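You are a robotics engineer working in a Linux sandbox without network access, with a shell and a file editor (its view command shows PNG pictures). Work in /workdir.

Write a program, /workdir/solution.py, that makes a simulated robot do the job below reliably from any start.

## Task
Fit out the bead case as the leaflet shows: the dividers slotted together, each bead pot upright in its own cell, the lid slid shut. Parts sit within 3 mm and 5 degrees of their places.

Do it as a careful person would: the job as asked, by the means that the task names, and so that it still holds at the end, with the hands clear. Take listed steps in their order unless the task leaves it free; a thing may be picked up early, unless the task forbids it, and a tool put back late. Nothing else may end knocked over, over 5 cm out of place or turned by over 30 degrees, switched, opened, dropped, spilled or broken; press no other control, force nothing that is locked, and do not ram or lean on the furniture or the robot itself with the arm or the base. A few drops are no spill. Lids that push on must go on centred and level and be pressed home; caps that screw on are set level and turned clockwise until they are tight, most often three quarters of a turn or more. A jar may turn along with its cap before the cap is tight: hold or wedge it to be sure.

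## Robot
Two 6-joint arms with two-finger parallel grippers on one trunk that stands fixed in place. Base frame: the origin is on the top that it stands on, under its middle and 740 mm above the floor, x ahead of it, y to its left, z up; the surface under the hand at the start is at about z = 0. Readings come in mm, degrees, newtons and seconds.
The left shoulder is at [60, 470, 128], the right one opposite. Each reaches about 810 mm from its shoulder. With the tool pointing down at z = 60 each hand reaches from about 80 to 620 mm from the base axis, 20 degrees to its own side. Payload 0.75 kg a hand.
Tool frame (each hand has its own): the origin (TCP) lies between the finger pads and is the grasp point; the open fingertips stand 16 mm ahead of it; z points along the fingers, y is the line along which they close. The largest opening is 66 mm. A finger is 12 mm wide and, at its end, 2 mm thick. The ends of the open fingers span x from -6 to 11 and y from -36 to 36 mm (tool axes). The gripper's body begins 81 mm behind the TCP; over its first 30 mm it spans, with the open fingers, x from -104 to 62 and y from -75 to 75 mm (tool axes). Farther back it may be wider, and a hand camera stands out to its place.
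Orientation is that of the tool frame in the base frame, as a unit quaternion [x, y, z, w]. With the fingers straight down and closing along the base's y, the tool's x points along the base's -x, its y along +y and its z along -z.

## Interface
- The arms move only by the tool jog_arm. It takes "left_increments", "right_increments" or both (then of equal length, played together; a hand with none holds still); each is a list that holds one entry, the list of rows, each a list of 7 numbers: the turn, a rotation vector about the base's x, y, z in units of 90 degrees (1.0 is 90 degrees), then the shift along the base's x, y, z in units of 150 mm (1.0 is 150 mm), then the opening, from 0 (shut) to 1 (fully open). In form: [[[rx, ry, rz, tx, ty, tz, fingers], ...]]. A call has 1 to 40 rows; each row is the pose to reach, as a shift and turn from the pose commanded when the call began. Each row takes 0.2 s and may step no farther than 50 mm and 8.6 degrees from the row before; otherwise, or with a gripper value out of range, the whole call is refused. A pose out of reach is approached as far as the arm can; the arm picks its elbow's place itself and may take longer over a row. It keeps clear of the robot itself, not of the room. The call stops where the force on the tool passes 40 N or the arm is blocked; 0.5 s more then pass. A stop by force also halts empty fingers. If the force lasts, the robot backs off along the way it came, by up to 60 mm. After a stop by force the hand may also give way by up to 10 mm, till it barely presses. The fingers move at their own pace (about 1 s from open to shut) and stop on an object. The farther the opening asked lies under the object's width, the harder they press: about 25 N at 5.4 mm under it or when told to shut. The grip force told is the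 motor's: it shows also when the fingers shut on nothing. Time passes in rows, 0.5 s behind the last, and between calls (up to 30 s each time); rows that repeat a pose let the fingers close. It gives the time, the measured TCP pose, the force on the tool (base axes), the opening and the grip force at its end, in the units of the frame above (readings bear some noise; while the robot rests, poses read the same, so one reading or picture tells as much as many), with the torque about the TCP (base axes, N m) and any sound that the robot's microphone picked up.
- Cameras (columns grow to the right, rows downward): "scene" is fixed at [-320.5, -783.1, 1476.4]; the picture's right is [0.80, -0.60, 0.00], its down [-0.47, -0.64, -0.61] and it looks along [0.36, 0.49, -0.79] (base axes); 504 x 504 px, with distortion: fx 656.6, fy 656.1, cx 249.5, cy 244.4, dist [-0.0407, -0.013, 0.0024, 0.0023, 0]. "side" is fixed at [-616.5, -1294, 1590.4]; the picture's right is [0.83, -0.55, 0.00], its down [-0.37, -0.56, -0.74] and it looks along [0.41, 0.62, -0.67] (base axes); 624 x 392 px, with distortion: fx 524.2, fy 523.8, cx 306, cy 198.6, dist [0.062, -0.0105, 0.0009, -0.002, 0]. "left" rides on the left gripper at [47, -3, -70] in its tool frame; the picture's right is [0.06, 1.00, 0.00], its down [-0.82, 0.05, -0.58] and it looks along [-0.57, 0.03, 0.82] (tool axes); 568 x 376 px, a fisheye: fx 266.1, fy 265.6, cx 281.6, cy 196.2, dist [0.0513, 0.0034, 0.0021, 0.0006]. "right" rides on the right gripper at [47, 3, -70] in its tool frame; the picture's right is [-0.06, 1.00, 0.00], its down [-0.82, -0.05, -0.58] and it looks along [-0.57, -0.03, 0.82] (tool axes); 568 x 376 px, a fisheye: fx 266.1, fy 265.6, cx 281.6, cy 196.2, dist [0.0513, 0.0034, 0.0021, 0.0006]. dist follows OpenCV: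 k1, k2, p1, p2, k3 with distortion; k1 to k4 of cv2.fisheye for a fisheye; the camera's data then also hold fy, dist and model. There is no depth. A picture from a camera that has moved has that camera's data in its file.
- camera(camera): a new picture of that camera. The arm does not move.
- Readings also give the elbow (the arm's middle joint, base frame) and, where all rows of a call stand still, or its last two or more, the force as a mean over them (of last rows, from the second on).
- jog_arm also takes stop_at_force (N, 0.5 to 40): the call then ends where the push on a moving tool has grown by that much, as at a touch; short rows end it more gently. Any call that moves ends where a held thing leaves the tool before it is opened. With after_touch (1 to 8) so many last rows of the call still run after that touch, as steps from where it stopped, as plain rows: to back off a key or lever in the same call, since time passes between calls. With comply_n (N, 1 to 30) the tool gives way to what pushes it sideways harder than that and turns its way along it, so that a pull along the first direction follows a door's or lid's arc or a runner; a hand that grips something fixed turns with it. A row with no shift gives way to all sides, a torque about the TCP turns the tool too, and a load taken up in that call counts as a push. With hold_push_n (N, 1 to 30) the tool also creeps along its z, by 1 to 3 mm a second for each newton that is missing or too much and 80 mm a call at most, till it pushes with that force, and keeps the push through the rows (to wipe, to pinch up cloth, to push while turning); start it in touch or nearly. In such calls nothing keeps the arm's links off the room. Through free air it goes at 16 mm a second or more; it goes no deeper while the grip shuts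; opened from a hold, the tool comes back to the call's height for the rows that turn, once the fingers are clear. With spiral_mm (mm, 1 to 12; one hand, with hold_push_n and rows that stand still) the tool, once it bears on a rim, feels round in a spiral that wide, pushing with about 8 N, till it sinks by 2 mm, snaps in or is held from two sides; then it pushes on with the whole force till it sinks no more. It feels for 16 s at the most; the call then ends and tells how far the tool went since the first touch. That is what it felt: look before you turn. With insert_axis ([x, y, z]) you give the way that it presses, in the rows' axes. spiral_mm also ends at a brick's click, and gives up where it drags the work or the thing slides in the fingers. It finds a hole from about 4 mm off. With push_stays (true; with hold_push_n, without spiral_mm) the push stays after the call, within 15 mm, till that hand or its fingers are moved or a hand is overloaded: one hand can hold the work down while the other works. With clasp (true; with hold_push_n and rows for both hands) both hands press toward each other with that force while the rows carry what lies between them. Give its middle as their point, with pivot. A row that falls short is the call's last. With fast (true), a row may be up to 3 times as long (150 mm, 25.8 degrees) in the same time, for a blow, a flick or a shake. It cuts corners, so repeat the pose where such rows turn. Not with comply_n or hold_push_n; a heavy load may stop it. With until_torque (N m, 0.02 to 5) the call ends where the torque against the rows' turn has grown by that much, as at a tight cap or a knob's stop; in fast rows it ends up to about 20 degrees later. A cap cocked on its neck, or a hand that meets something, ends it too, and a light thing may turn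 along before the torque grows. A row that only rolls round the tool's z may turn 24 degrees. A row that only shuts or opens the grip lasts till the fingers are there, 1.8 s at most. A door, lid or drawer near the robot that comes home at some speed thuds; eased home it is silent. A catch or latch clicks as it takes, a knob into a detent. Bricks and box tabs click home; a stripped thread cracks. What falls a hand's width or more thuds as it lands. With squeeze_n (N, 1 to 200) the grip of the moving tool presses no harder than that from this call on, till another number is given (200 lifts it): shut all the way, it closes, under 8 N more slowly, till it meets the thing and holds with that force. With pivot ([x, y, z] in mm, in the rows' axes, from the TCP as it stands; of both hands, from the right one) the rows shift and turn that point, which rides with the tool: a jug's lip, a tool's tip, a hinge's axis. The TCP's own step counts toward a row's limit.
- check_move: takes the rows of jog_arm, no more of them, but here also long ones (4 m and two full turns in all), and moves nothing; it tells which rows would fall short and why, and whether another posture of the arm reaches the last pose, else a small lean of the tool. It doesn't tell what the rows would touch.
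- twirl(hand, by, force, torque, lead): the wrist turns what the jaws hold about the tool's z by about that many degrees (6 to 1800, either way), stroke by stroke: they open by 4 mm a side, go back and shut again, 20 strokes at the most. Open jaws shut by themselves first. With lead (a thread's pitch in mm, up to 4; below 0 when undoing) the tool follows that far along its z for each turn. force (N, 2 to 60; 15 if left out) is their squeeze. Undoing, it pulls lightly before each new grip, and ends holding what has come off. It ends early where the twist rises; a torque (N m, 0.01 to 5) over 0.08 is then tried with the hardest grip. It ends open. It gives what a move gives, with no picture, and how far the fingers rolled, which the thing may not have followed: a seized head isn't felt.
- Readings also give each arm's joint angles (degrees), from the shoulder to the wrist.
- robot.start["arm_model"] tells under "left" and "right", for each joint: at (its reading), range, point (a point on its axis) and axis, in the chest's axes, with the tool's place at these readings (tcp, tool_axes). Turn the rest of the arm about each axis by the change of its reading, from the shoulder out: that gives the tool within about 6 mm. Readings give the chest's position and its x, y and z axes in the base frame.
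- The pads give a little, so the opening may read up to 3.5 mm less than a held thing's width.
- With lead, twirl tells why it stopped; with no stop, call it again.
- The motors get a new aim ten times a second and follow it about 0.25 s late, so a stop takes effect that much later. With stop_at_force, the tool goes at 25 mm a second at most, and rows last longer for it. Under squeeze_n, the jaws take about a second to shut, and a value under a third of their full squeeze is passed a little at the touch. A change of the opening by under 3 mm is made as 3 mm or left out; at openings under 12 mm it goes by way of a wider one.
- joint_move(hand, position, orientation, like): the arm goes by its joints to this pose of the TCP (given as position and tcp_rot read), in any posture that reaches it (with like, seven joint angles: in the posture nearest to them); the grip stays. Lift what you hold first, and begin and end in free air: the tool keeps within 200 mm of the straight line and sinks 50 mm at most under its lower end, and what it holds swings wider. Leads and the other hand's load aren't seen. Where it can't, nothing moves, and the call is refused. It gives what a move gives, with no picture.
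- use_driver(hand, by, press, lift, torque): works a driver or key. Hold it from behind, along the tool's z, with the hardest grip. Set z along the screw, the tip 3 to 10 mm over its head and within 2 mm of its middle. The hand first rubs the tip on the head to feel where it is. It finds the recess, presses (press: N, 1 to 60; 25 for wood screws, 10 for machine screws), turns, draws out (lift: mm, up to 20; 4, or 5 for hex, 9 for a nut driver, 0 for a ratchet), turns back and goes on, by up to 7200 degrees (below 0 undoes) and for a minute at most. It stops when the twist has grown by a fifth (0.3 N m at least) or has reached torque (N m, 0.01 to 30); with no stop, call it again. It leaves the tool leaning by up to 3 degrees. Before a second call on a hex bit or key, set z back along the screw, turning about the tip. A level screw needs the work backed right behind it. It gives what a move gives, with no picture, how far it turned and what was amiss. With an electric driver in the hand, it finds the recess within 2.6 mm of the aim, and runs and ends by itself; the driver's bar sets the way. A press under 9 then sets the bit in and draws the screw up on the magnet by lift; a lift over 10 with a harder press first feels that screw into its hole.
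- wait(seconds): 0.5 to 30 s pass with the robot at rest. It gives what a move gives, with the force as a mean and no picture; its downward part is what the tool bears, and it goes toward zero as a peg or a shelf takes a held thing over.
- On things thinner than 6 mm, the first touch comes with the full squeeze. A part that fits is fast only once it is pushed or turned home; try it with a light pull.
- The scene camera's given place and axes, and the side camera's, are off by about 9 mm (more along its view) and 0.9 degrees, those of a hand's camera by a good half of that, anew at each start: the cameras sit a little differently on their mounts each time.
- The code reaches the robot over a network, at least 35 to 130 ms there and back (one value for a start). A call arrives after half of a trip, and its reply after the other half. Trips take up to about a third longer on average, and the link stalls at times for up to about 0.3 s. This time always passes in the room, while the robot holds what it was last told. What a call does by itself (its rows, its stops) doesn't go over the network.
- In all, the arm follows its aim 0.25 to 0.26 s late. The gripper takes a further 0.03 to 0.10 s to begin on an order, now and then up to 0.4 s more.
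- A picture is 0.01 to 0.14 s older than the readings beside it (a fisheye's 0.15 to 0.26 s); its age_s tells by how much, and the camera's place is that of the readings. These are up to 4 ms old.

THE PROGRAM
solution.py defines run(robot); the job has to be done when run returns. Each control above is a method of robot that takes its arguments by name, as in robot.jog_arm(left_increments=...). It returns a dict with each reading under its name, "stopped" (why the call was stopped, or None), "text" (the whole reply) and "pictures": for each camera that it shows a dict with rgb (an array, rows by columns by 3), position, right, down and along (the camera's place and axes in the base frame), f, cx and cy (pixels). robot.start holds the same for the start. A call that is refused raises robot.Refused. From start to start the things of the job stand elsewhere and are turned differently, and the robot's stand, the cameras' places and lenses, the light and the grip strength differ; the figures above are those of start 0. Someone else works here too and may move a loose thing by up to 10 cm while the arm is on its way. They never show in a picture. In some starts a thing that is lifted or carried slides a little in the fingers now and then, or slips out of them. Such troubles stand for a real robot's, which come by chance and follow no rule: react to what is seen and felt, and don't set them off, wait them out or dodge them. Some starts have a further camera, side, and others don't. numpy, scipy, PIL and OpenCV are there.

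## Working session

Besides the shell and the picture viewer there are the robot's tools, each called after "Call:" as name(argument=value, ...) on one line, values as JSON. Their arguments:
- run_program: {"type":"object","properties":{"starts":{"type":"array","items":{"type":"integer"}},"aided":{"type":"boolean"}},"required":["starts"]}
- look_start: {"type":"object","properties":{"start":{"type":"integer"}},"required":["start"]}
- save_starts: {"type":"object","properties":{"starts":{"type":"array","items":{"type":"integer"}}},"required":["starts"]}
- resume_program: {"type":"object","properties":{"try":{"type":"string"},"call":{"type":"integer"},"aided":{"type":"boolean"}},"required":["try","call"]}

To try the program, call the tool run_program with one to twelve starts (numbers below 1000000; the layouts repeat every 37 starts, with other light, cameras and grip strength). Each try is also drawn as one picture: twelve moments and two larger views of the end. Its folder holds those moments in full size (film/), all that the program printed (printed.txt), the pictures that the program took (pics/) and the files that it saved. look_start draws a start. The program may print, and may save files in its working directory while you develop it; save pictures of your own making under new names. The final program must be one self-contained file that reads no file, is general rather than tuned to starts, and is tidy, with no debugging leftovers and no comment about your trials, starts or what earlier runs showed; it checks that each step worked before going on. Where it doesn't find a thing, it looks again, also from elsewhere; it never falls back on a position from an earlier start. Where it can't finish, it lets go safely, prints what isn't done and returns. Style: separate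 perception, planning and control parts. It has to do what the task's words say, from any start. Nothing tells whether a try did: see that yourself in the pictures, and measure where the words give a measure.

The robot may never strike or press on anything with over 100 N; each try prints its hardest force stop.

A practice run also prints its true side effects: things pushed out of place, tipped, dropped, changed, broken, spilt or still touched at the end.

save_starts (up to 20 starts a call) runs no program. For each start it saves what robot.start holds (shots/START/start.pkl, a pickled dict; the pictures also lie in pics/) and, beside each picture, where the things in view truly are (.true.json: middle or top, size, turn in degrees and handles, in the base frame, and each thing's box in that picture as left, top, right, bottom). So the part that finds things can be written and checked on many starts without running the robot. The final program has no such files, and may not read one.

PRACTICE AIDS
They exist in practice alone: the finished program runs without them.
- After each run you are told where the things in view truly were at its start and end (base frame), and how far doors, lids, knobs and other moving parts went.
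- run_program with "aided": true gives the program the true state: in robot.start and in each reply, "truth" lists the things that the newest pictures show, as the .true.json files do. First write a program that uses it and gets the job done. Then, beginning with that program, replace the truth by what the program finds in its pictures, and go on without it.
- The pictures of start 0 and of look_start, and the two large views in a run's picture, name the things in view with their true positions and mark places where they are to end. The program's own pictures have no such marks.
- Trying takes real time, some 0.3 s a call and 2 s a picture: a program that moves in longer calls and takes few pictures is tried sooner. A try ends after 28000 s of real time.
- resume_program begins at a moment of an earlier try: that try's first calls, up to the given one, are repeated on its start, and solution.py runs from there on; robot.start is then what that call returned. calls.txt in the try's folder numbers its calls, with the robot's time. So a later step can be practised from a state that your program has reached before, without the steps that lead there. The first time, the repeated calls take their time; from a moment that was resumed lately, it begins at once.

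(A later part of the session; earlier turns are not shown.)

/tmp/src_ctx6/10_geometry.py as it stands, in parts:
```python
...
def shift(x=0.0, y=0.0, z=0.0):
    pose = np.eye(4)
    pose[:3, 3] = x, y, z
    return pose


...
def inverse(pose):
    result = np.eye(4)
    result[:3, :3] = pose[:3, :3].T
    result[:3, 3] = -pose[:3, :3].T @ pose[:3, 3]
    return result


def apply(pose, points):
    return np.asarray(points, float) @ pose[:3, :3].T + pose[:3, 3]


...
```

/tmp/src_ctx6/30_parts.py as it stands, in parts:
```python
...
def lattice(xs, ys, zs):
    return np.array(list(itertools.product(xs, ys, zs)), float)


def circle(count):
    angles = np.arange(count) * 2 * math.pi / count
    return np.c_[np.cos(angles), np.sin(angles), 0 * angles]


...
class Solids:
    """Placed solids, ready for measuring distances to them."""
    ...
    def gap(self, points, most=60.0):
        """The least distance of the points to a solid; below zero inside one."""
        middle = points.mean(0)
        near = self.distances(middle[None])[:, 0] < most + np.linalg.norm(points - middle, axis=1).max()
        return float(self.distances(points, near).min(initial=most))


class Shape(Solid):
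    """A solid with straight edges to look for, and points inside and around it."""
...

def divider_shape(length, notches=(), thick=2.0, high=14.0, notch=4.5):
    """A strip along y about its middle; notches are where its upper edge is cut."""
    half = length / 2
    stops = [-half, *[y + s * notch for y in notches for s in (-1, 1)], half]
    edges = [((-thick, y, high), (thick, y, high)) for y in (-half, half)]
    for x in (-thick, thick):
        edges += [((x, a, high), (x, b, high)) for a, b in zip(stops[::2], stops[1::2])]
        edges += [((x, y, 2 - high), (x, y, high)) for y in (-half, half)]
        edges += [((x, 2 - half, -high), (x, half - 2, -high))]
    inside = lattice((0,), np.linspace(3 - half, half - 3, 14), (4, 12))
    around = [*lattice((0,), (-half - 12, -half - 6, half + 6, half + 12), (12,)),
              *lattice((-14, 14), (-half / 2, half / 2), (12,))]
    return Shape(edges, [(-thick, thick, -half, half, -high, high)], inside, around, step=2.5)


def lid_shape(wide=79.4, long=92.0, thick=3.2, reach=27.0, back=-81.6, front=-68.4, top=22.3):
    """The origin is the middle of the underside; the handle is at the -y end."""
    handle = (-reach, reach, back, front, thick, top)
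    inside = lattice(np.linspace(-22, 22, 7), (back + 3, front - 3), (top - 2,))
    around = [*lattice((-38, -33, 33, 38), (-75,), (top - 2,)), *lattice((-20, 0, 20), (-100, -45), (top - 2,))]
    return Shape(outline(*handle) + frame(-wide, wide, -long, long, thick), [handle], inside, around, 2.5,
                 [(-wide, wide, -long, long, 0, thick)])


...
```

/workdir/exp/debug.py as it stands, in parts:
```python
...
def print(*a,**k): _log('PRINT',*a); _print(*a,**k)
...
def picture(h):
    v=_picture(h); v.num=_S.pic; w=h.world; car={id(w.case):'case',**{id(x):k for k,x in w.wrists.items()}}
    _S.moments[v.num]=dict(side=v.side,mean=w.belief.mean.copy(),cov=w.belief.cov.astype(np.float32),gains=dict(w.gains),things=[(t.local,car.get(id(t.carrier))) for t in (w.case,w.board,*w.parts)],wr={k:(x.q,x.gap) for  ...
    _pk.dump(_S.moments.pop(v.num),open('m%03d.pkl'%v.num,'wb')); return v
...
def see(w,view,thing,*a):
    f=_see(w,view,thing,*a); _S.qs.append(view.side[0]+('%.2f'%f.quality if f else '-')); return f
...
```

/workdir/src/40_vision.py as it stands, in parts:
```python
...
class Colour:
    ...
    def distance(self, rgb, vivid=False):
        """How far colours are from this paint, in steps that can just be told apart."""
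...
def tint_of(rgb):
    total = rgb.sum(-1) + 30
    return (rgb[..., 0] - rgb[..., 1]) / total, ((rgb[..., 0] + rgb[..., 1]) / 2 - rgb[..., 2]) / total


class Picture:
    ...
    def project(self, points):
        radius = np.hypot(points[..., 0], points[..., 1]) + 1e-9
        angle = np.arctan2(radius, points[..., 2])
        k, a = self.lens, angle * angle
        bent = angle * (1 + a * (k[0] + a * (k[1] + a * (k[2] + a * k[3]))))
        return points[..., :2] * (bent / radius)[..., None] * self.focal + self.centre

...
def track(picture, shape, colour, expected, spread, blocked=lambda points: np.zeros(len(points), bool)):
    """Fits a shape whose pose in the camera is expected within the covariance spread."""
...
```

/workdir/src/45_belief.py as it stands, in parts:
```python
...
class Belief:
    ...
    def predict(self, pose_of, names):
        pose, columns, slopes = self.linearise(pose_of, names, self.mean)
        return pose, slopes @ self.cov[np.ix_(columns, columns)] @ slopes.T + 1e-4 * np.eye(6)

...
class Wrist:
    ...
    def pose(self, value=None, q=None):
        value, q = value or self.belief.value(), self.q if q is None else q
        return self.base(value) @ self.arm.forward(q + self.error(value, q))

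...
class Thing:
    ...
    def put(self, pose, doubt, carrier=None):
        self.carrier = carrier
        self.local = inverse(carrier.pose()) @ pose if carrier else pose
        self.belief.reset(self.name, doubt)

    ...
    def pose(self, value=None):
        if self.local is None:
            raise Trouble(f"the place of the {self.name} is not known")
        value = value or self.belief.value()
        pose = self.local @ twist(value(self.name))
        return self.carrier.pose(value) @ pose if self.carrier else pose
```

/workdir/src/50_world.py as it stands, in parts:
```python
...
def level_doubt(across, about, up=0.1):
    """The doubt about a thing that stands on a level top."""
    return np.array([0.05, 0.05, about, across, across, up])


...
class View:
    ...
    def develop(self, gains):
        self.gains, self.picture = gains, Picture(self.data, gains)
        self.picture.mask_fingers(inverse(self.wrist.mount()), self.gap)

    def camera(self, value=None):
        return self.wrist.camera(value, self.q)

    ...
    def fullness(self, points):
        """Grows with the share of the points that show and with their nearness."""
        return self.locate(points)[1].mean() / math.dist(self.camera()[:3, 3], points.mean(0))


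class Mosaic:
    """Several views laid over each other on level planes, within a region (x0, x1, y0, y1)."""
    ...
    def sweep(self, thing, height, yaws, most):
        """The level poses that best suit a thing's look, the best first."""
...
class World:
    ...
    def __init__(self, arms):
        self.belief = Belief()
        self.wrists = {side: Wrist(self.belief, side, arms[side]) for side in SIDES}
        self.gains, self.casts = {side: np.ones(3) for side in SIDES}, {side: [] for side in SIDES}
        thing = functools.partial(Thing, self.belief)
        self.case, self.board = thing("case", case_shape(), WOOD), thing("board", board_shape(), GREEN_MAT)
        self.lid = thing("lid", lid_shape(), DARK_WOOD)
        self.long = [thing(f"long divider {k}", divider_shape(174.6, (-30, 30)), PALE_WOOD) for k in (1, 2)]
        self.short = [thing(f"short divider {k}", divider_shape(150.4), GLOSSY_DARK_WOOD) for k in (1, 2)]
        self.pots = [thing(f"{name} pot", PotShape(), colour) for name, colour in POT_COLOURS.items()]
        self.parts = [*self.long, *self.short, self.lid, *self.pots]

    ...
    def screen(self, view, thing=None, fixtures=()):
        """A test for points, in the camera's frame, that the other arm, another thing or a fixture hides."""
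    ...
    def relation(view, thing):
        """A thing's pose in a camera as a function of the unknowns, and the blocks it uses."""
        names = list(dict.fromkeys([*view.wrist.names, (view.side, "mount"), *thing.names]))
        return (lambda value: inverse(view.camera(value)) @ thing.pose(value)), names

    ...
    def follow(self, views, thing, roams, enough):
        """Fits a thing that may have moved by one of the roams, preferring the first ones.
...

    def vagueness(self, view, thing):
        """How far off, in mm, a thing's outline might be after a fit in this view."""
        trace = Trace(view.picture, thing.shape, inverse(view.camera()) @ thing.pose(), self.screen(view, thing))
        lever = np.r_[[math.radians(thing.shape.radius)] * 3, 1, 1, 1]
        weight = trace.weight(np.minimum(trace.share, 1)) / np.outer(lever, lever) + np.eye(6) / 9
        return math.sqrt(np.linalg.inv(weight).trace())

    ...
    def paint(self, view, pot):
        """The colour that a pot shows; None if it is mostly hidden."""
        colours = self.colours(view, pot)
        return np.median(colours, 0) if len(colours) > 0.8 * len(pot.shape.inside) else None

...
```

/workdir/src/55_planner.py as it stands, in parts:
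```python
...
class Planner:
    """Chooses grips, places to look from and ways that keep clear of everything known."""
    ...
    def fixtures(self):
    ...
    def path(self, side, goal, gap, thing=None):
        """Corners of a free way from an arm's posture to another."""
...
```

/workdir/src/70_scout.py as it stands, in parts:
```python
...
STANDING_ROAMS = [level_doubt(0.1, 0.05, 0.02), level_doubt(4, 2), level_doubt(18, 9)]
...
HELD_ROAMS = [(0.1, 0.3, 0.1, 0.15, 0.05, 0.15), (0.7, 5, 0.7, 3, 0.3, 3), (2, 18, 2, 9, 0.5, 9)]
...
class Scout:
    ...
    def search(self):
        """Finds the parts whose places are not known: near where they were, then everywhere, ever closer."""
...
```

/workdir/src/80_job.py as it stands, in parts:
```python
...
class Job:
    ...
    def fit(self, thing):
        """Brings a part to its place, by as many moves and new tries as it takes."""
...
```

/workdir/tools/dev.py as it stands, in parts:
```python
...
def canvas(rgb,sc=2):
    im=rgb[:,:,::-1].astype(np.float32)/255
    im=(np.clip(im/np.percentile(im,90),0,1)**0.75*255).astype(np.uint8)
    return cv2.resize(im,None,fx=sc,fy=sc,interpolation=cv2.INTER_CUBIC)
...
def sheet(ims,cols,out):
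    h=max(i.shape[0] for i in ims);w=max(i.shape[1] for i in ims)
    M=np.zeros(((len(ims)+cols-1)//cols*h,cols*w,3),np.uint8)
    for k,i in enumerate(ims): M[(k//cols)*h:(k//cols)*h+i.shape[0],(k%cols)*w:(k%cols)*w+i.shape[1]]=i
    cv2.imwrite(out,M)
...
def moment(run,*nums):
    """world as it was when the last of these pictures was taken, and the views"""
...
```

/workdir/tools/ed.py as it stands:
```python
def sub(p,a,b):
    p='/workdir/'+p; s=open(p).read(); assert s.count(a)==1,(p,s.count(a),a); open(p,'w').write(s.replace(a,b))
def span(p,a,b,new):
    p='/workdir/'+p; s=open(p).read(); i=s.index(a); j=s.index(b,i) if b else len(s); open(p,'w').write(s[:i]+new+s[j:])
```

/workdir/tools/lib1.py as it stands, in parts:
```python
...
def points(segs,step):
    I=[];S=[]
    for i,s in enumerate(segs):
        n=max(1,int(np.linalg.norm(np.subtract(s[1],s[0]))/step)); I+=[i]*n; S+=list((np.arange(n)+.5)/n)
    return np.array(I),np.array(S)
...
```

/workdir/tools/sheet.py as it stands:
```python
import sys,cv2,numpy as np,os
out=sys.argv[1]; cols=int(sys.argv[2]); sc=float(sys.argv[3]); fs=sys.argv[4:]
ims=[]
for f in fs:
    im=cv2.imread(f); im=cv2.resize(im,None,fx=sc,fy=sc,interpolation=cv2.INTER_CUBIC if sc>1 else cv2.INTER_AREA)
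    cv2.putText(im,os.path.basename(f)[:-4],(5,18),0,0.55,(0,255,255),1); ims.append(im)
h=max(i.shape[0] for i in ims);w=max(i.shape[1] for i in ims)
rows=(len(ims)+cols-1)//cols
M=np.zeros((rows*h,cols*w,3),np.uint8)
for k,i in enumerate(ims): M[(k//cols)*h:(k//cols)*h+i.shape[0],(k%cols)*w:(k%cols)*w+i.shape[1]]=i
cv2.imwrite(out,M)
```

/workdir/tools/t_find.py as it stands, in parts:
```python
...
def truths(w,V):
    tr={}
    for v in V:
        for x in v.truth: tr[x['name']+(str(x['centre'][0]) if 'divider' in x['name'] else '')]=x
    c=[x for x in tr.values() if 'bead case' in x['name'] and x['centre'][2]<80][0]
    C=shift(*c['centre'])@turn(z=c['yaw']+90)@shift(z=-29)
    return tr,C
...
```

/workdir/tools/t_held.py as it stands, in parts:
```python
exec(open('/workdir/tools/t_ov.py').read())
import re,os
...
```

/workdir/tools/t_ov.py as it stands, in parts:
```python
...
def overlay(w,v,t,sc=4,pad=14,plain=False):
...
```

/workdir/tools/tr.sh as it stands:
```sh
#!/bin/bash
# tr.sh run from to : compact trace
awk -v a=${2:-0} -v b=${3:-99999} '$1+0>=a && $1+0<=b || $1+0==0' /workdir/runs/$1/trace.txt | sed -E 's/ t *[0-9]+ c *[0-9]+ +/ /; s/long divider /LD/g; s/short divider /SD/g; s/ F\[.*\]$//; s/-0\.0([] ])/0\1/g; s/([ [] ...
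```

```bash
cd /workdir && rm -f view/a.png; python3 tools/sheet.py view/a.png 2 0.75 runs/025_start93/v21[67].jpg runs/025_start93/v22[12].jpg; grep -E "^2(1[2-9]|2[0-3]) .*slide" runs/025_start93/trace.txt | cut -c1-120; tools/tr.sh 025_start85 215 300 | cut -c1-150 | grep -v "travel"
```

```text
212 t 556 c160   slide r to[312 8 87] miss[0.5 -1.4] gap3.1 F[5 7 0]
215 t 560 c161   slide r to[311 8 79] miss[1.9 0.8] gap3.1 F[-4 -8 -2]
218 t 563 c163   slide r to[311 8 79] miss[0.8 1.1] gap3.1 F[-1 -4 -1]
219 t 565 c163   slide r to[311 8 79] miss[0.7 -0.7] gap3.1 F[1 2 0]
220 t 567 c163   slide r to[311 8 68] miss[1.0 2.9] gap3.1 F[-2 -5 -1]
223 t 572 c165   slide r to[311 9 120] miss[0.3 -7.8] gap3.1 F[3 7 -1]
215 slide r to[316 -44 97] miss[0.3 3.1] gap3.1
217 see SD2 0.40 l0.32,r0.46,l0.34,r0.46,l0.58,r0.44 [0 -30.0 69.9] rot[0.7 0 -0.2] TRUE[18 -30 71] yaw270 tilt1
218 slide r to[316 -44 97] miss[2.0 3.3] gap3.1
219 slide r to[316 -44 97] miss[0.8 1.4] gap3.1
220 slide r to[316 -44 88] miss[1.6 0.5] gap3.1
222 see SD2 0.44 l0.11,r0.42,l0.40,r0.47,l0.39,r0.47 [-7.1 -29.1 57.2] rot[9.1 -0.1 0.1] TRUE[18 -29 62] yaw-90 tilt10
222 PRINT Trying the SD2 again: the SD2 has caught on something
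223 slide r to[316 -43 129] miss[1.1 0.4] gap3.1
225 ROUTE SD2 right grip[-0.01 -0.17 -0.99] take(c0.00 gap0 room0.0) to[313 -44 31] lean0 leave(c0.23 gap14 room3.7)
231 see SD2 0.36 l0.22,r0.48,l0.23,r0.47,l0.30,r0.47 [0.9 -30.5 82.8] rot[1.3 -0.1 -0.1] TRUE[26 -30 83] yaw-90 tilt1
232 slide r to[326 -44 104] miss[0.7 -2.3] gap3.1
234 see SD2 0.38 l0.27,r0.50,l0.28,r0.49,l0.29,r0.50 [0.5 -30.3 74.3] rot[-0.4 -0.4 0] TRUE[26 -30 74] yaw-90 tilt1
235 slide r to[326 -44 95] miss[1.2 3.9] gap3.1
237 see SD2 0.38 l0.20,r0.52,l0.21,r0.53,l0.24,r0.56 [1.1 -29.5 70.7] rot[0.6 0.1 -0.2] TRUE[26 -29 71] yaw270 tilt1
238 slide r to[326 -44 95] miss[0.4 1.9] gap3.1
239 slide r to[326 -44 86] miss[1.0 1.3] gap3.1
241 see SD2 0.35 l0.03,r0.28,l0.24,r0.44,l0.24,r0.45 [-0.8 -29.6 57.1] rot[10.9 0.6 -0.6] TRUE[24 -29 62] yaw270 tilt11
241 PRINT Trying the SD2 again: the SD2 has caught on something
242 slide r to[325 -44 131] miss[1.6 -1.9] gap3.1
244 ROUTE SD2 right grip[-0.01 -0.37 -0.93] take(c0.00 gap0 room0.0) to[313 -44 31] lean0 leave(c0.94 gap14 room-0.2)
250 see SD2 0.34 l0.23,r0.42,l0.23,r0.42,l0.28,r0.41 [6.3 -30.5 81.8] rot[-0.2 0.2 0.2] TRUE[28 -30 82] yaw-89 tilt1
250 PRINT Trying the SD2 again: the SD2 sits otherwise in the fingers than planned
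252 ROUTE SD2 right grip[-0.01 -0.36 -0.93] take(c0.00 gap0 room0.0) to[313 -44 31] lean0 leave(c0.29 gap14 room2.5)
258 see SD2 0.32 l0.21,r0.42,l0.22,r0.45,l0.18,r0.52 [0.7 -29.8 79.8] rot[0 0.0 0.1] TRUE[22 -29 80] yaw-89 tilt1
259 slide r to[324 -44 104] miss[0.3 -0.8] gap3.1
261 see SD2 0.33 l0.25,r0.42,l0.25,r0.46,l0.24,r0.52 [0.1 -30.2 75.5] rot[0.3 0.3 -0.1] TRUE[21 -30 76] yaw-90 tilt1
262 slide r to[324 -44 95] miss[0.5 0.9] gap3.1
264 see SD2 0.39 l0.08,r0.49,l0.20,r0.46,l0.19,r0.44 [-0.4 -30.3 68.0] rot[0.2 0.2 -0.1] TRUE[21 -30 69] yaw-90 tilt4
265 slide r to[325 -44 86] miss[1.1 1.2] gap3.1
267 see SD2 0.39 l0.03,r0.44,l0.26,r0.52,l0.24,r0.37 [-1.3 -30.3 59.4] rot[0.1 -0.1 -0.2] TRUE[20 -30 62] yaw-89 tilt11
268 slide r to[325 -44 86] miss[1.1 1.0] gap3.1
269 slide r to[325 -44 86] miss[0.7 0.7] gap3.1
270 slide r to[325 -44 78] miss[0.8 2.0] gap3.1
272 see SD2 0.44 l0.03,r0.32,l0.27,r0.56,l0.24,r0.29 [1.3 -29.7 49.1] rot[16.8 -0.2 0.2] TRUE[22 -29 56] yaw-89 tilt17
272 PRINT Trying the SD2 again: the SD2 has caught on something
273 slide r to[325 -43 137] miss[1.4 -1.7] gap3.1
275 ROUTE SD2 right grip[-0.01 -0.62 -0.79] take(c0.00 gap0 room0.0) to[313 -44 31] lean0 leave(c1.44 gap14 room-1.5)
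283 see SD2 0.46 l0.35,r0.59,l0.38,r0.60,l0.57,r0.59 [2.3 -29.1 80.9] rot[0.9 0.6 -0.1] TRUE[-21 -29 81] yaw90 tilt2
284 slide r to[295 -44 102] miss[0.7 -0.5] gap3.1
286 see SD2 0.45 l0.32,r0.58,l0.35,r0.59,l0.54,r0.60 [0.2 -30.2 75.7] rot[0.5 0.2 -0.4] TRUE[-23 -30 76] yaw90 tilt1
287 slide r to[295 -44 102] miss[1.4 -0.9] gap3.1
288 slide r to[295 -44 102] miss[1.0 -0.7] gap3.1
289 slide r to[295 -44 102] miss[0.8 -1.0] gap3.1
290 slide r to[295 -44 93] miss[0.9 1.9] gap3.1
292 see SD2 0.51 l0.22,r0.55,l0.41,r0.61,l0.42,r0.62 [2.1 -29.5 68.5] rot[2.6 0.6 0.1] TRUE[-23 -29 70] yaw90 tilt3
292 PRINT Trying the SD2 again: the SD2 has caught on something
293 slide r to[295 -43 117] miss[1.9 -1.6] gap3.1
295 ROUTE SD2 right grip[0.01 -0.66 -0.75] take(c0.00 gap0 room0.0) to[465 -278 26] lean0 leave(c0.18 gap14 room6.4)
```

View /workdir/view/a.png

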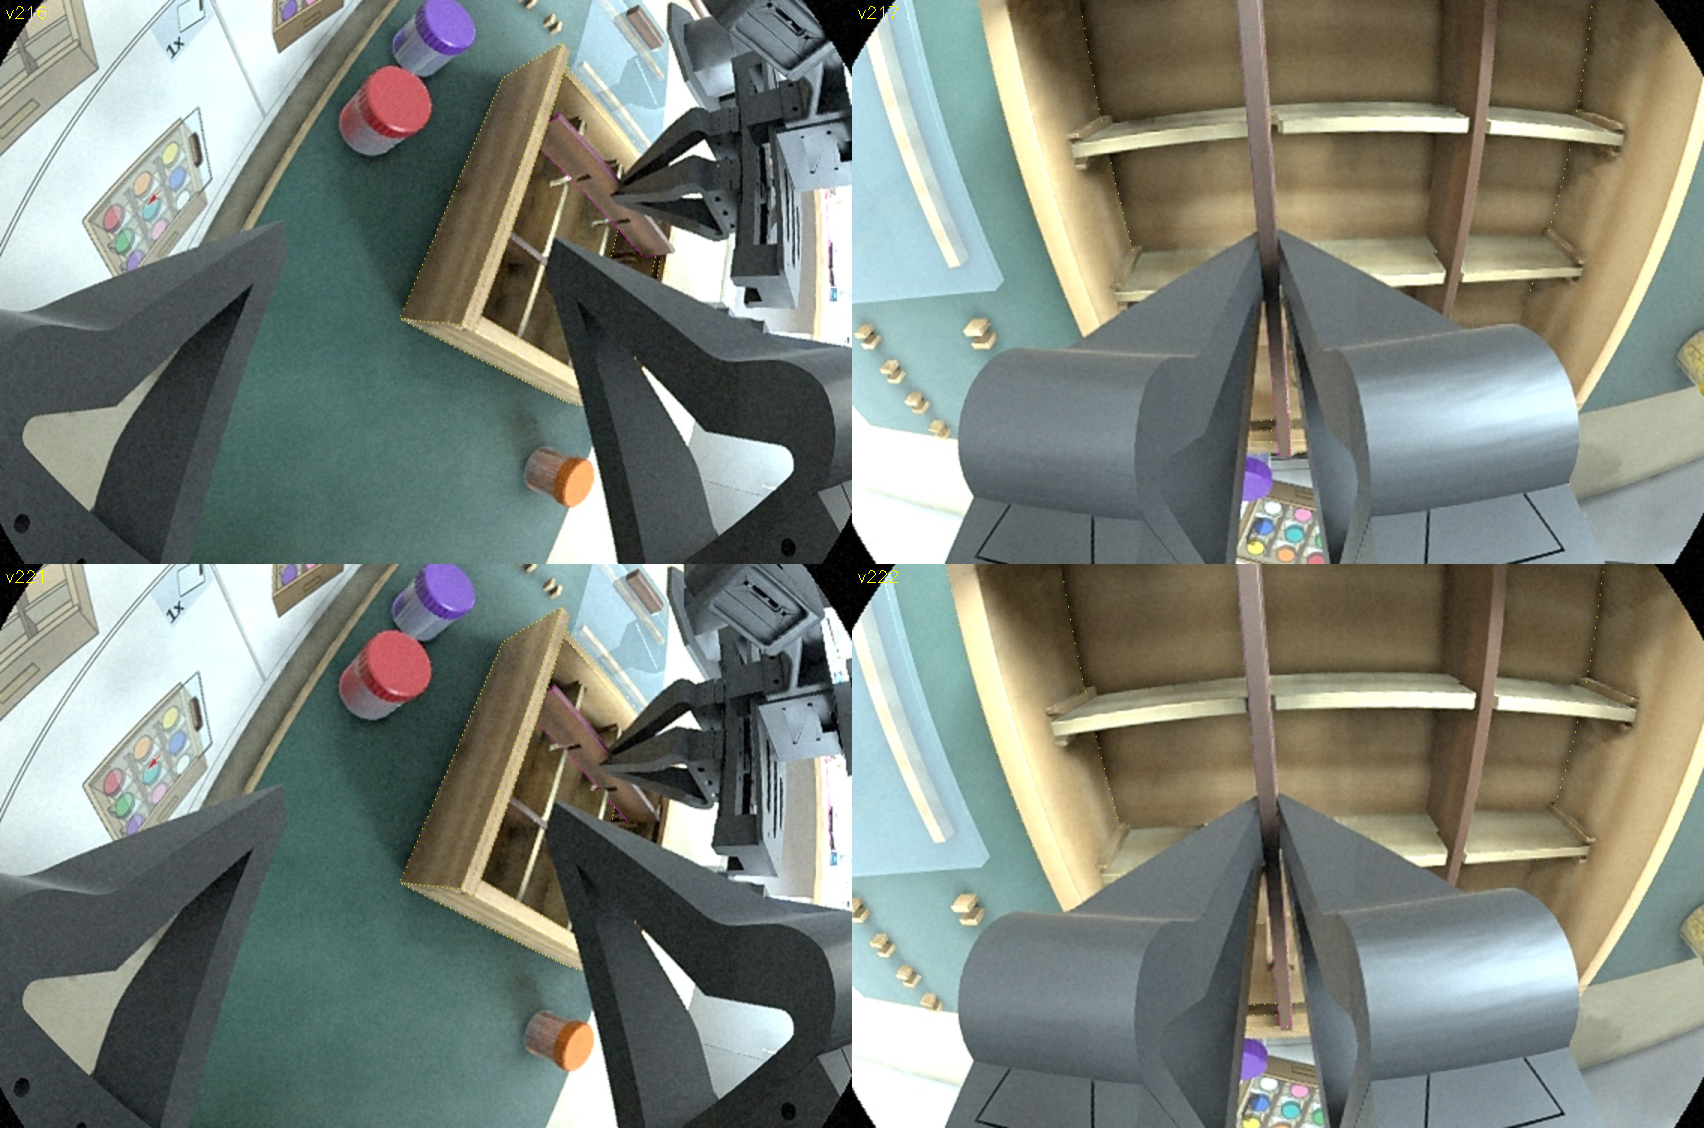

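```bash
cd /workdir && tools/tr.sh 025_start85 50 214 | cut -c1-170 | grep -E "SD2|SD1" | awk 'NR<5 || /SD2/'; rm -f view/a.png; ls runs/025_start85/v20*.jpg runs/025_start85/v19*.jpg | tr '\n' ' '
```

```text
 63 adopt SD1 0.54 8 [124.5 -244.3 14.3] rot[0 0 0.1]
 63 adopt SD2 0.50 8 [156.6 -244.4 14.3] rot[0 0 0]
 70 adopt SD1 0.64 8 [125.6 -244.3 14.3] rot[0 -0.1 -0.2]
 70 adopt SD2 0.48 8 [157.3 -260.7 14.4] rot[0 -0.1 0.1]
196 === FIT SD2
196 ROUTE SD2 right grip[0.00 0.00 -1.00] take(c0.08 gap24 room7.0) to[312 -44 31] lean0 leave(c0.04 gap15 room13.7)
199 see SD2 0.59 r0.59,r0.59 [155.8 -261.3 15.0] rot[-0.1 -0.2 0] 
202 see SD2 0.62 r0.62,r0.63 [155.8 -261.3 15.0] rot[-0.1 -0.2 0] 
210 see SD2 0.40 l0.32,r0.48,l0.32,r0.44,l0.44,r0.43 [-1.6 -31.4 82.8] rot[-0.1 -0.2 -0.3] TRUE[16 -31 83] yaw270 tilt0
213 see SD2 0.41 l0.37,r0.44,l0.38,r0.42,l0.62,r0.43 [0.2 -30.8 75.3] rot[0.1 -0.1 0.2] TRUE[18 -30 76] yaw-90 tilt0
runs/025_start85/v191.jpg runs/025_start85/v192.jpg runs/025_start85/v195.jpg runs/025_start85/v196.jpg runs/025_start85/v199.jpg runs/025_start85/v202.jpg runs/025_start85/v209.jpg 
```

```bash
cd /workdir && cat > /tmp/e1.py <<'EOF'
import sys; sys.path.insert(0,'tools')
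from ed import *
W='src/50_world.py'; R='src/30_parts.py'
span(R,'def divider_shape','def lid_shape','''def divider_shape(length, crossing, mouth, thick=2.0, high=14.0, slot=2.4, flare=4.5):
    """A strip along y about its middle, with two slots that open upward (mouth 1) or downward (-1)."""
    half = length / 2

    def pieces(cut, end):
        return [(-end, -crossing - cut), (cut - crossing, crossing - cut), (crossing + cut, end)] if cut else [(-end, end)]

    edges = [((-thick, y, high), (thick, y, high)) for y in (-half, half)]
    for x in (-thick, thick):
        for z, end in ((high, half), (-high, half - 2)):
            edges += [((x, a, z), (x, b, z)) for a, b in pieces(flare * (z * mouth > 0), end)]
        edges += [((x, y, 2 - high), (x, y, high)) for y in (-half, half)]
        edges += [((x, y + side, 0), (x, y + side, mouth * (high - 3))) for y in (-crossing, crossing) for side in (-slot, slot)]
    boxes = [(-thick, thick, -half, half, *sorted((mouth * 0.7, -mouth * high)))]
    boxes += [(-thick, thick, a, b, -high, high) for a, b in pieces(slot, half)]
    inside = lattice((0,), np.linspace(3 - half, half - 3, 14), (4, 12))
    around = [*lattice((0,), (-half - 12, -half - 6, half + 6, half + 12), (12,)),
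              *lattice((-14, 14), (-half / 2, half / 2), (12,))]
    return Shape(edges, boxes, inside, around, step=2.5)


''')
sub(W,"divider_shape(174.6, (-30, 30))","divider_shape(174.6, 30, 1)")
sub(W,"divider_shape(150.4)","divider_shape(150.4, 26, -1)")
EOF
python3 /tmp/e1.py; cat tools/t_ov.py; cat > /tmp/a.py <<'EOF'
exec(open('/workdir/tools/dev.py').read())
ims=[]
for run,n,k in (('025_start93',213,3),('025_start85',212,3),('025_start93',None,0),('025_start85',None,1)):
    if n is None:
        n=[int(l.split()[0]) for l in open('runs/'+run+'/trace.txt') if 'see long divider %d'%(k+1) in l and l.count(',')>=3][3]-1
    w,(v,)=moment('runs/'+run,n); t=w.parts[k]; v.develop(w.gains[v.side])
    if run=='025_start85' and k==3: t.local=t.local@shift(y=18)
    q=w.follow([v],t,HELD_ROAMS,0.2); print(q)
    P=t.pose(); s=np.sign(apply(inverse(P),v.camera()[:3,3])[0])
    Y,Z=np.meshgrid(np.arange(-95,95,.125),np.arange(22,-22,-.125)); pts=apply(P,np.stack([0*Y+2*s,Y,Z],-1))
    px=v.picture.project(apply(inverse(v.camera()),pts)).astype(np.float32); im=cv2.remap(canvas(v.data['rgb'],1),px,None,cv2.INTER_CUBIC)
    for p in t.shape.points[t.shape.points[:,0]*s>1.9]: cv2.circle(im,(int((p[1]+95)*8),int((22-p[2])*8)),1,(0,255,0),-1)
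    ims.append(im)
sheet(ims,1,'view/a.png')
EOF
rm -f view/a.png; python3 /tmp/a.py
```

```text
exec(open('/workdir/tools/dev.py').read())
def overlay(w,v,t,sc=4,pad=14,plain=False):
    pose=inverse(v.camera())@t.pose(); tr=Trace(v.picture,t.shape,pose,w.screen(v,t))
    px=v.picture.project(apply(pose,t.shape.skin)); lo=np.clip(px.min(0)-pad,0,None).astype(int); hi=np.minimum(px.max(0)+pad,(568,376)).astype(int)
    im=canvas(v.data['rgb'],sc); raw=im.copy()
    if len(tr.pixels):
        off,st=v.picture.ridges(tr,t.colour,3); near=kinship(off,st,0.6).max(1)
        dots(im,tr.pixels[near>.5],(0,255,0),sc); dots(im,tr.pixels[(near<=.5)&(near>.2)],(0,255,255),sc); dots(im,tr.pixels[near<=.2],(0,0,255),sc)
    return (raw if plain else im)[lo[1]*sc:hi[1]*sc,lo[0]*sc:hi[0]*sc].copy()
0.569092005322943
0.6163563907214347
0.4874919560832373
0.7314510899834229
```

View /workdir/view/a.png

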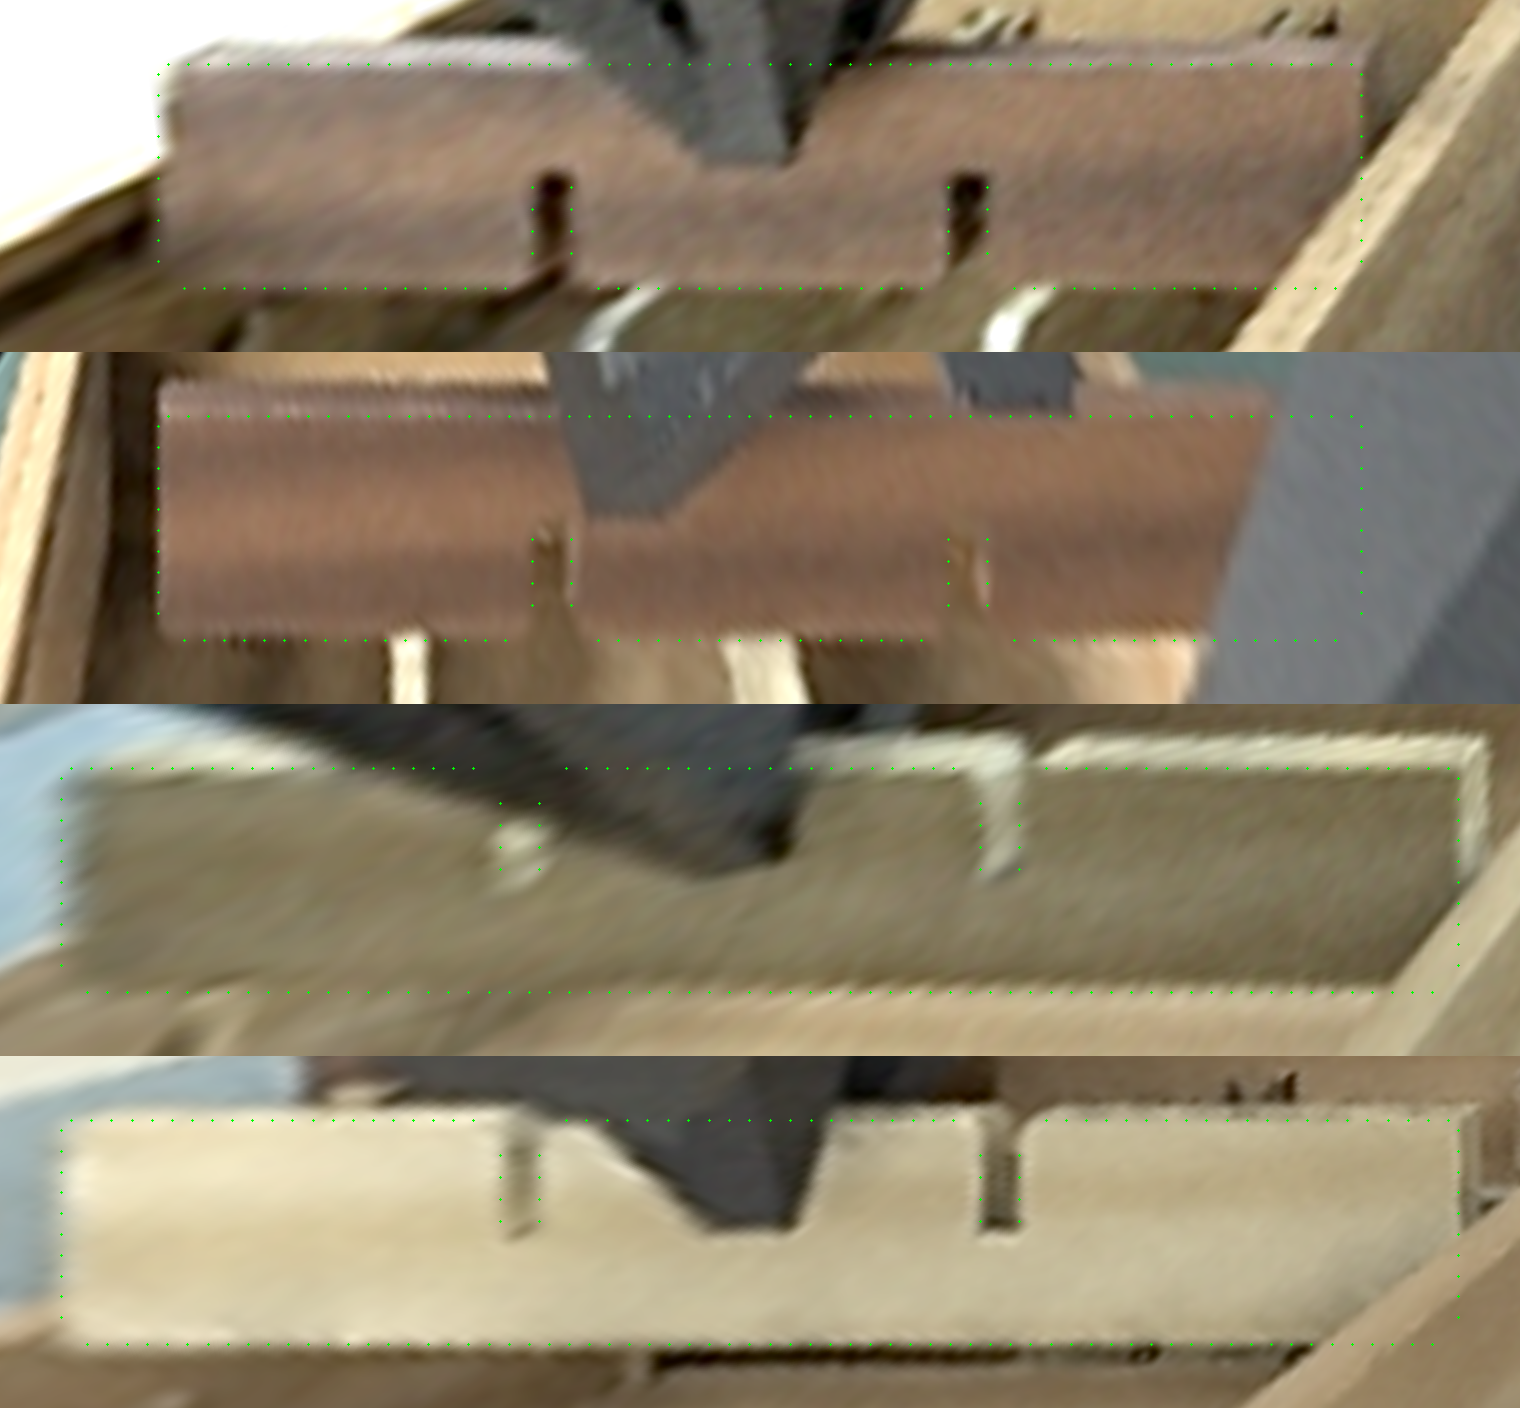

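```bash
cd /workdir && cat > /tmp/e1.py <<'EOF'
import sys; sys.path.insert(0,'tools')
from ed import *
W='src/50_world.py'
sub(W,'''    def vagueness(self''','''    def align(self, views, divider):
        """A divider's long edges fit anywhere along it; tries where on that line its ends and slots fit too."""
        offsets, scores = np.arange(-32, 33, 4), 0
        for view in views:
            expected, spread = self.belief.predict(*self.relation(view, divider))
            spread, blocked = spread + np.diag([0, 0, 0, 0, 4.0, 0]), self.screen(view, divider)
            fits = [track(view.picture, divider.shape, divider.colour, expected @ shift(y=y), spread, blocked) for y in offsets]
            scores += np.array([(fit.quality - 0.25) * fit.count if fit else 0 for fit in fits])
        if abs(offset := offsets[np.argmax(scores + 8 * (offsets == 0))]) > 4:
            divider.put(divider.pose() @ shift(y=offset), (1, 0.5, 0.3, 0.5, 2.5, 0.5), divider.carrier)
        return scores

    def vagueness(self''')
EOF
python3 /tmp/e1.py; cat > /tmp/a.py <<'EOF'
exec(open('/workdir/tools/dev.py').read())
from multiprocessing import Pool
import os,re
def pics(run): return sorted(int(os.path.basename(f)[1:-4]) for f in glob.glob(run+'/m*.pkl'))
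def one(run):
    out=[]; L=open(run+'/trace.txt').read().split('\n'); P=pics(run)
    ns=[int(l.split()[0]) for l in L if 'adopt long divider 1' in l]; nxt=[p for p in P if p>ns[1]][0]
    w,V=moment(run,*[p for p in P if ns[0]<p<=ns[1]],nxt); V=V[:-1]
    for t in w.parts[:4]:
        if t.local is None: continue
        pts=apply(t.pose(),t.shape.skin); vs=sorted(V,key=lambda v:-v.fullness(pts))[:3]
        s=w.align(vs,t); o=np.arange(-32,33,4); k=np.argmax(s); out.append('%d:%.0f/%.0f'%(o[k],s[k],s[k]-s[np.abs(o-o[k])>4].max()))
    out.append('| held')
    for k,name in enumerate(('long divider 1','long divider 2','short divider 1','short divider 2')):
        n=[int(l.split()[0]) for l in L if 'see '+name in l and re.search(r' [lr][0-9.-]+,[lr]',l) and re.search(r' (l\S*,r|r\S*,l)',l)]
        if not n: continue
        w,V=moment(run,n[0]-1,n[0]); t=w.parts[k]; w.follow(V,w.case,STANDING_ROAMS,.46)
        s=w.align(V,t); o=np.arange(-32,33,4); k=np.argmax(s); out.append('%d:%.0f/%.0f'%(o[k],s[k],s[k]-s[np.abs(o-o[k])>4].max()))
    print(run[-7:],*out,flush=True)
Pool(2).map(one,sorted(glob.glob('runs/025_*')),1)
EOF
export OMP_NUM_THREADS=1; time python3 /tmp/a.py
```

```text
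start80 0:235/50 4:174/11 0:77/24 0:87/19 | held 0:96/7 4:83/2 4:33/2 -4:58/5
start75 0:164/29 0:156/27 0:139/33 0:113/20 | held -4:53/1 4:92/1 8:26/3 8:18/2
start81 0:229/47 0:209/53 0:145/22 0:130/15 | held 4:82/1 4:110/1 0:10/2 4:33/2
start84 0:189/31 0:245/48 4:189/1 4:129/3 | held -4:121/8 0:73/3 -4:54/3 -4:58/3
start85 0:187/55 0:223/52 0:163/16 20:140/1 | held -4:102/3 -4:84/7 4:26/4 20:41/3
start86 -4:263/0 4:257/1 0:103/22 4:155/0 | held -4:36/1 0:95/2 0:35/4 4:73/2
start91 0:225/33 0:236/43 4:212/1 0:233/47 | held
start89 0:207/32 0:182/27 0:185/28 0:162/31 | held 0:85/3 0:79/2 -8:40/4 0:45/5
start94 -4:193/27 0:245/38 4:123/4 0:215/43 | held 8:108/4 4:97/2 4:34/1 0:66/3
start93 -4:255/7 0:246/49 0:326/75 0:280/80 | held 0:81/10 0:92/1 0:44/6 4:49/0
start96 0:142/30 -4:221/12 0:138/31 0:51/10 | held -4:78/1 4:100/1 0:27/2 4:14/1
start95 0:266/62 0:296/80 0:229/62 4:161/3 | held 0:91/2 4:84/2 -8:22/1 0:27/1
real	3m11.590s
user	6m5.146s
sys	0m2.121s
```

```bash
cd /workdir && cat > /tmp/e1.py <<'EOF'
import sys; sys.path.insert(0,'tools')
from ed import *
W='src/50_world.py'
span(W,'    def align(self','    def vagueness(self','''    def align(self, views, divider):
        """A divider's long edges fit anywhere along it; tries where on that line its ends and slots fit too."""
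        offsets, scores, spread = np.arange(-33, 34, 3), 0, np.diag(np.square([0.2, 0.5, 0.2, 0.4, 1.0, 0.4]))
        for view in views:
            expected, blocked = inverse(view.camera()) @ divider.pose(), self.screen(view, divider)
            fits = [track(view.picture, divider.shape, divider.colour, expected @ shift(y=y), spread, blocked) for y in offsets]
            scores += np.array([(fit.quality - 0.25) * fit.count if fit else 0 for fit in fits])
        if abs(offset := offsets[np.argmax(scores + 4 * (offsets == 0))]) > 3:
            divider.put(divider.pose() @ shift(y=offset), (1, 0.5, 0.3, 0.5, 2.5, 0.5), divider.carrier)
        return scores

''')
EOF
python3 /tmp/e1.py; sed -i 's/np.arange(-32,33,4)/np.arange(-33,34,3)/g; s/w.follow(V,w.case,STANDING_ROAMS,.46)/w.follow(V,w.case,STANDING_ROAMS,.46); w.follow(V,t,HELD_ROAMS,.24)/' /tmp/a.py; export OMP_NUM_THREADS=1; time python3 /tmp/a.py
```

```text
start75 0:184/28 0:158/27 0:138/27 0:116/20 | held 0:54/17 3:91/4 0:23/12 0:15/11
start80 0:235/49 0:176/36 0:77/20 0:88/17 | held 3:95/2 0:81/18 0:31/16 -3:56/4
start81 0:229/48 0:207/45 0:144/17 0:131/10 | held 0:80/23 0:107/33 0:10/9 0:32/14
start84 0:200/39 0:245/44 -3:190/3 0:131/37 | held 0:117/28 0:69/27 0:55/20 0:60/18
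start85 -3:188/18 0:224/48 0:167/47 18:142/3 | held 0:101/26 0:81/21 0:23/9 15:41/11
start86 0:263/51 0:258/49 0:105/23 0:156/34 | held 0:35/17 3:88/7 0:33/11 0:72/18
start91 0:227/32 0:243/45 0:219/47 0:236/42 | held
start89 0:211/29 0:183/23 0:184/28 0:164/29 | held 0:85/22 0:78/16 -3:37/4 0:48/12
start93 0:249/58 0:249/49 0:327/71 3:284/2 | held 0:77/25 0:84/24 0:42/17 -3:49/1
start94 0:195/23 0:251/42 0:123/18 0:213/36 | held 0:106/30 0:98/22 0:33/16 0:66/14
start96 -3:186/4 -3:224/5 0:145/32 0:50/8 | held 0:76/22 0:97/17 0:26/14 0:16/5
start95 0:272/61 0:299/79 0:229/53 0:168/40 | held 0:91/21 0:81/14 0:19/17 0:24/11
real	3m36.200s
user	6m55.617s
sys	0m0.943s
```

```bash
cd /workdir && tools/tr.sh 025_start85 420 440 | cut -c1-150; tools/tr.sh 025_start89 | grep -B6 -A3 "no free way" | cut -c1-170;  tools/tr.sh 025_start91 | grep "adopt white"; tools/tr.sh 025_start80 | grep -B12 -A3 "caught" | cut -c1-150
```

```text
421 see SD2 0.44 l0.29,r0.57,l0.28,r0.56,l0.34,r0.45 [-1.2 -28.4 79.5] rot[1.9 0.4 0.3] TRUE[-33 -28 80] yaw91 tilt2
422 slide r to[296 -44 102] miss[1.0 0.3] gap3.1
424 see SD2 0.43 l0.28,r0.57,l0.30,r0.57,l0.22,r0.47 [-0.8 -30.0 76.1] rot[0.4 0.1 -0.1] TRUE[-33 -30 76] yaw90 tilt1
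425 slide r to[296 -44 102] miss[1.0 -0.7] gap3.1
426 slide r to[296 -44 102] miss[1.0 -0.7] gap3.1
427 slide r to[296 -44 102] miss[0.8 -0.5] gap3.1
428 slide r to[296 -44 102] miss[2.2 -2.3] gap3.1
429 slide r to[296 -44 93] miss[1.8 0.4] gap3.1
431 see SD2 0.45 l0.12,r0.45,l0.29,r0.57,l0.30,r0.58 [2.7 -29.5 66.7] rot[4.5 0.6 0.2] TRUE[-31 -29 69] yaw90 tilt4
431 PRINT Trying the SD2 again: the SD2 has caught on something
431 PRINT Giving up: the SD2 cannot be brought to its place
432 slide r to[297 -43 119] miss[1.8 -1.1] gap3.1
432 PRINT While clearing away: the right arm has no free way
433 travel l at[344 426 279] q[8 -16 97 -0 99 8] gap66.0
435 travel r at[329 -437 278] q[8 -16 97 -0 99 8] gap3.1
435 PRINT Not done: SD2, red pot, orange pot, yellow pot, green pot, teal pot, blue pot, purple pot, pink pot, white pot, lid
253 see red pot 0.68 l0.68,l0.69 [52.0 59.5 25.1] ax[0 0.0] TRUE[52 60 25] yaw159 tilt0
253 === FIT orange pot
254 travel l at[170 139 111] q[71 6 106 -1 75 -16] gap65.5
255 adopt orange pot 0.61 2 [-185.8 164.6 6.7] ax[-57.1 -4.1]
255 cap 6.9
255 ROUTE orange pot left grip[0.71 0.00 -0.71] take(c0.75 gap58 room6.7) to[357 -13 37] lean0 leave(c0.40 gap46 room2.8)
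255 PRINT Trying the orange pot again: the left arm has no free way
256 travel l at[334 429 281] q[8 -16 97 -0 99 8] gap65.5
258 travel r at[276 -15 121] q[69 10 106 -19 26 -125] gap66.0
259 see red pot 0.68 r0.68,r0.68 [51.7 59.6 24.9] ax[0 0.0] TRUE[52 60 25] yaw159 tilt0
 58 adopt white pot 0.00 54 None
 67 adopt white pot 0.00 54 None
 86 adopt white pot 0.00 54 None
119 adopt white pot 0.00 54 None
157 adopt white pot 0.00 54 None
 71 slide r to[370 -248 110] miss[0.6 -0.6] gap3.0
 72 travel r at[331 -5 109] q[59 39 53 1 89 -32] gap3.0
 73 travel l at[222 101 171] q[73 -8 116 -19 43 40] gap66.0
 76 see LD1 0.63 l0.67,r0.58,l0.67,r0.59 [25.1 -2.2 81.4] rot[0.2 -0.2 -0.3] TRUE[25 -2 82] yaw0 tilt0
 77 slide r to[332 -2 104] miss[0.8 0.5] gap3.0
 79 see LD1 0.63 l0.66,r0.58,l0.66,r0.59 [26.4 -0.4 76.6] rot[0 -0.3 -0.2] TRUE[26 1 77] yaw0 tilt0
 80 slide r to[332 -2 103] miss[0.9 0.5] gap3.0
 81 slide r to[332 -2 103] miss[1.3 0.6] gap3.0
 82 slide r to[332 -2 103] miss[1.1 0.7] gap3.0
 83 slide r to[332 -2 103] miss[0.1 0.1] gap3.0
 84 slide r to[332 -2 94] miss[0.8 -0.8] gap3.0
 86 see LD1 0.72 l0.61,r0.55,l0.78,r0.58 [25.6 0.5 66.9] rot[2.4 -0.2 0] TRUE[25 1 67] yaw0 tilt3
 86 PRINT Trying the LD1 again: the LD1 has caught on something
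 87 slide r to[332 -3 118] miss[0.4 0.3] gap3.0
 89 ROUTE LD1 right grip[-0.01 -0.06 -1.00] take(c0.00 gap0 room0.0) to[332 -7 31] lean0 leave(c0.03 gap14 room13.1)
 90 travel l at[329 439 279] q[8 -16 97 -0 99 8] gap66.0
```

```bash
cd /workdir && cat > /tmp/a.py <<'EOF'
__name__='x'
exec(open('/workdir/tools/t_find.py').read()); exec(open('/workdir/tools/t_ov.py').read())
run='runs/025_start91'; P=sorted(int(os.path.basename(f)[1:-4]) for f in glob.glob(run+'/m*.pkl'))
w,V=moment(run,*[p for p in P if 86<p<=157]); tr,C=truths(w,V); t=w.pots[-1]
x=tr['white bead pot']; p=w.case.pose()@inverse(C)@shift(*x['centre']); print(p[:3,3],w.gains)
PL=Planner(w,None); PL.explored=True
M=Mosaic(V,(37,617,-500,620),3.5,lambda v:w.screen(v,None,PL.fixtures()))
print([(q[:2,3].round(),Solids(PL.fixtures()).gap(q[None,:3,3]*(1,1,.2)).__round__()) for q in M.sweep(t,24,[0],30)])
t.put(shift(*p[:3,3]),level_doubt(3,.1,.4)); ims=[]
for v in sorted(V,key=lambda v:-v.fullness(apply(p,t.shape.skin)))[:6]:
    f=w.see(v,t,.3); c=w.paint(v,t); print(v.side,f and round(f.quality,2),c,c is not None and (np.array(tint_of(c))*1000,[round(float(q.colour.distance(c)),1) for q in w.pots]))
    ims.append(overlay(w,v,t,3,25,True))
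sheet(ims,6,'view/a.png')
EOF
rm -f view/a.png; python3 /tmp/a.py
```

```text
[424.84 338.95  31.82] {'left': array([0.92, 0.98, 1.11]), 'right': array([0.93, 0.99, 1.09])}
[(array([ 516., -136.]), 54), (array([506., -14.]), 8), (array([506., 368.]), 60), (array([  44., -356.]), 7), (array([ 516., -112.]), 30), (array([156., 190.]), 60), (array([ 608., -115.]), 34), (array([ 219., -476.]), 51), (array([114., 193.]), 60), (array([72., -3.]), 12), (array([496., 389.]), 60), (array([513., 204.]), 1), (array([ 205., -493.]), 39), (array([ 79., -24.]), 23), (array([100., 232.]), 60), (array([520., 224.]), -6), (array([ 482., -332.]), 60), (array([496., -34.]), 18), (array([513.,   8.]), 2), (array([ 516., -160.]), 60), (array([485., 459.]), 60), (array([499., 333.]), 60), (array([ 44., 574.]), -2), (array([ 184., -336.]), 60), (array([156., 400.]), 11), (array([ 240., -468.]), 60), (array([114., 249.]), 60), (array([ 608., -140.]), 58), (array([ 296., -213.]), 60), (array([163., 210.]), 60)]
left 0.45 [147.27 163.68 182.8 ] (array([-31.33, -52.17], dtype=float32), [6.9, 7.0, 6.7, 4.0, 2.5, 2.5, 3.5, 5.6, 3.5])
left 0.34 [79.19 87.71 94.71] (array([-29.19, -38.63], dtype=float32), [6.6, 6.6, 6.3, 3.7, 2.6, 3.0, 3.7, 5.3, 2.7])
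left 0.47 None False
left 0.31 [63.46 71.49 76.05] (array([-33.3 , -35.58], dtype=float32), [6.7, 6.7, 6.2, 3.5, 2.5, 3.1, 3.9, 5.4, 2.8])
left 0.4 [ 97.   110.02 121.69] (array([-36.3 , -50.68], dtype=float32), [7.0, 7.1, 6.7, 3.8, 2.3, 2.6, 3.7, 5.7, 3.6])
left 0.31 [ 94.01 103.43 111.75] (array([-27.76, -38.4 ], dtype=float32), [6.6, 6.6, 6.2, 3.7, 2.7, 3.0, 3.7, 5.3, 2.7])
```

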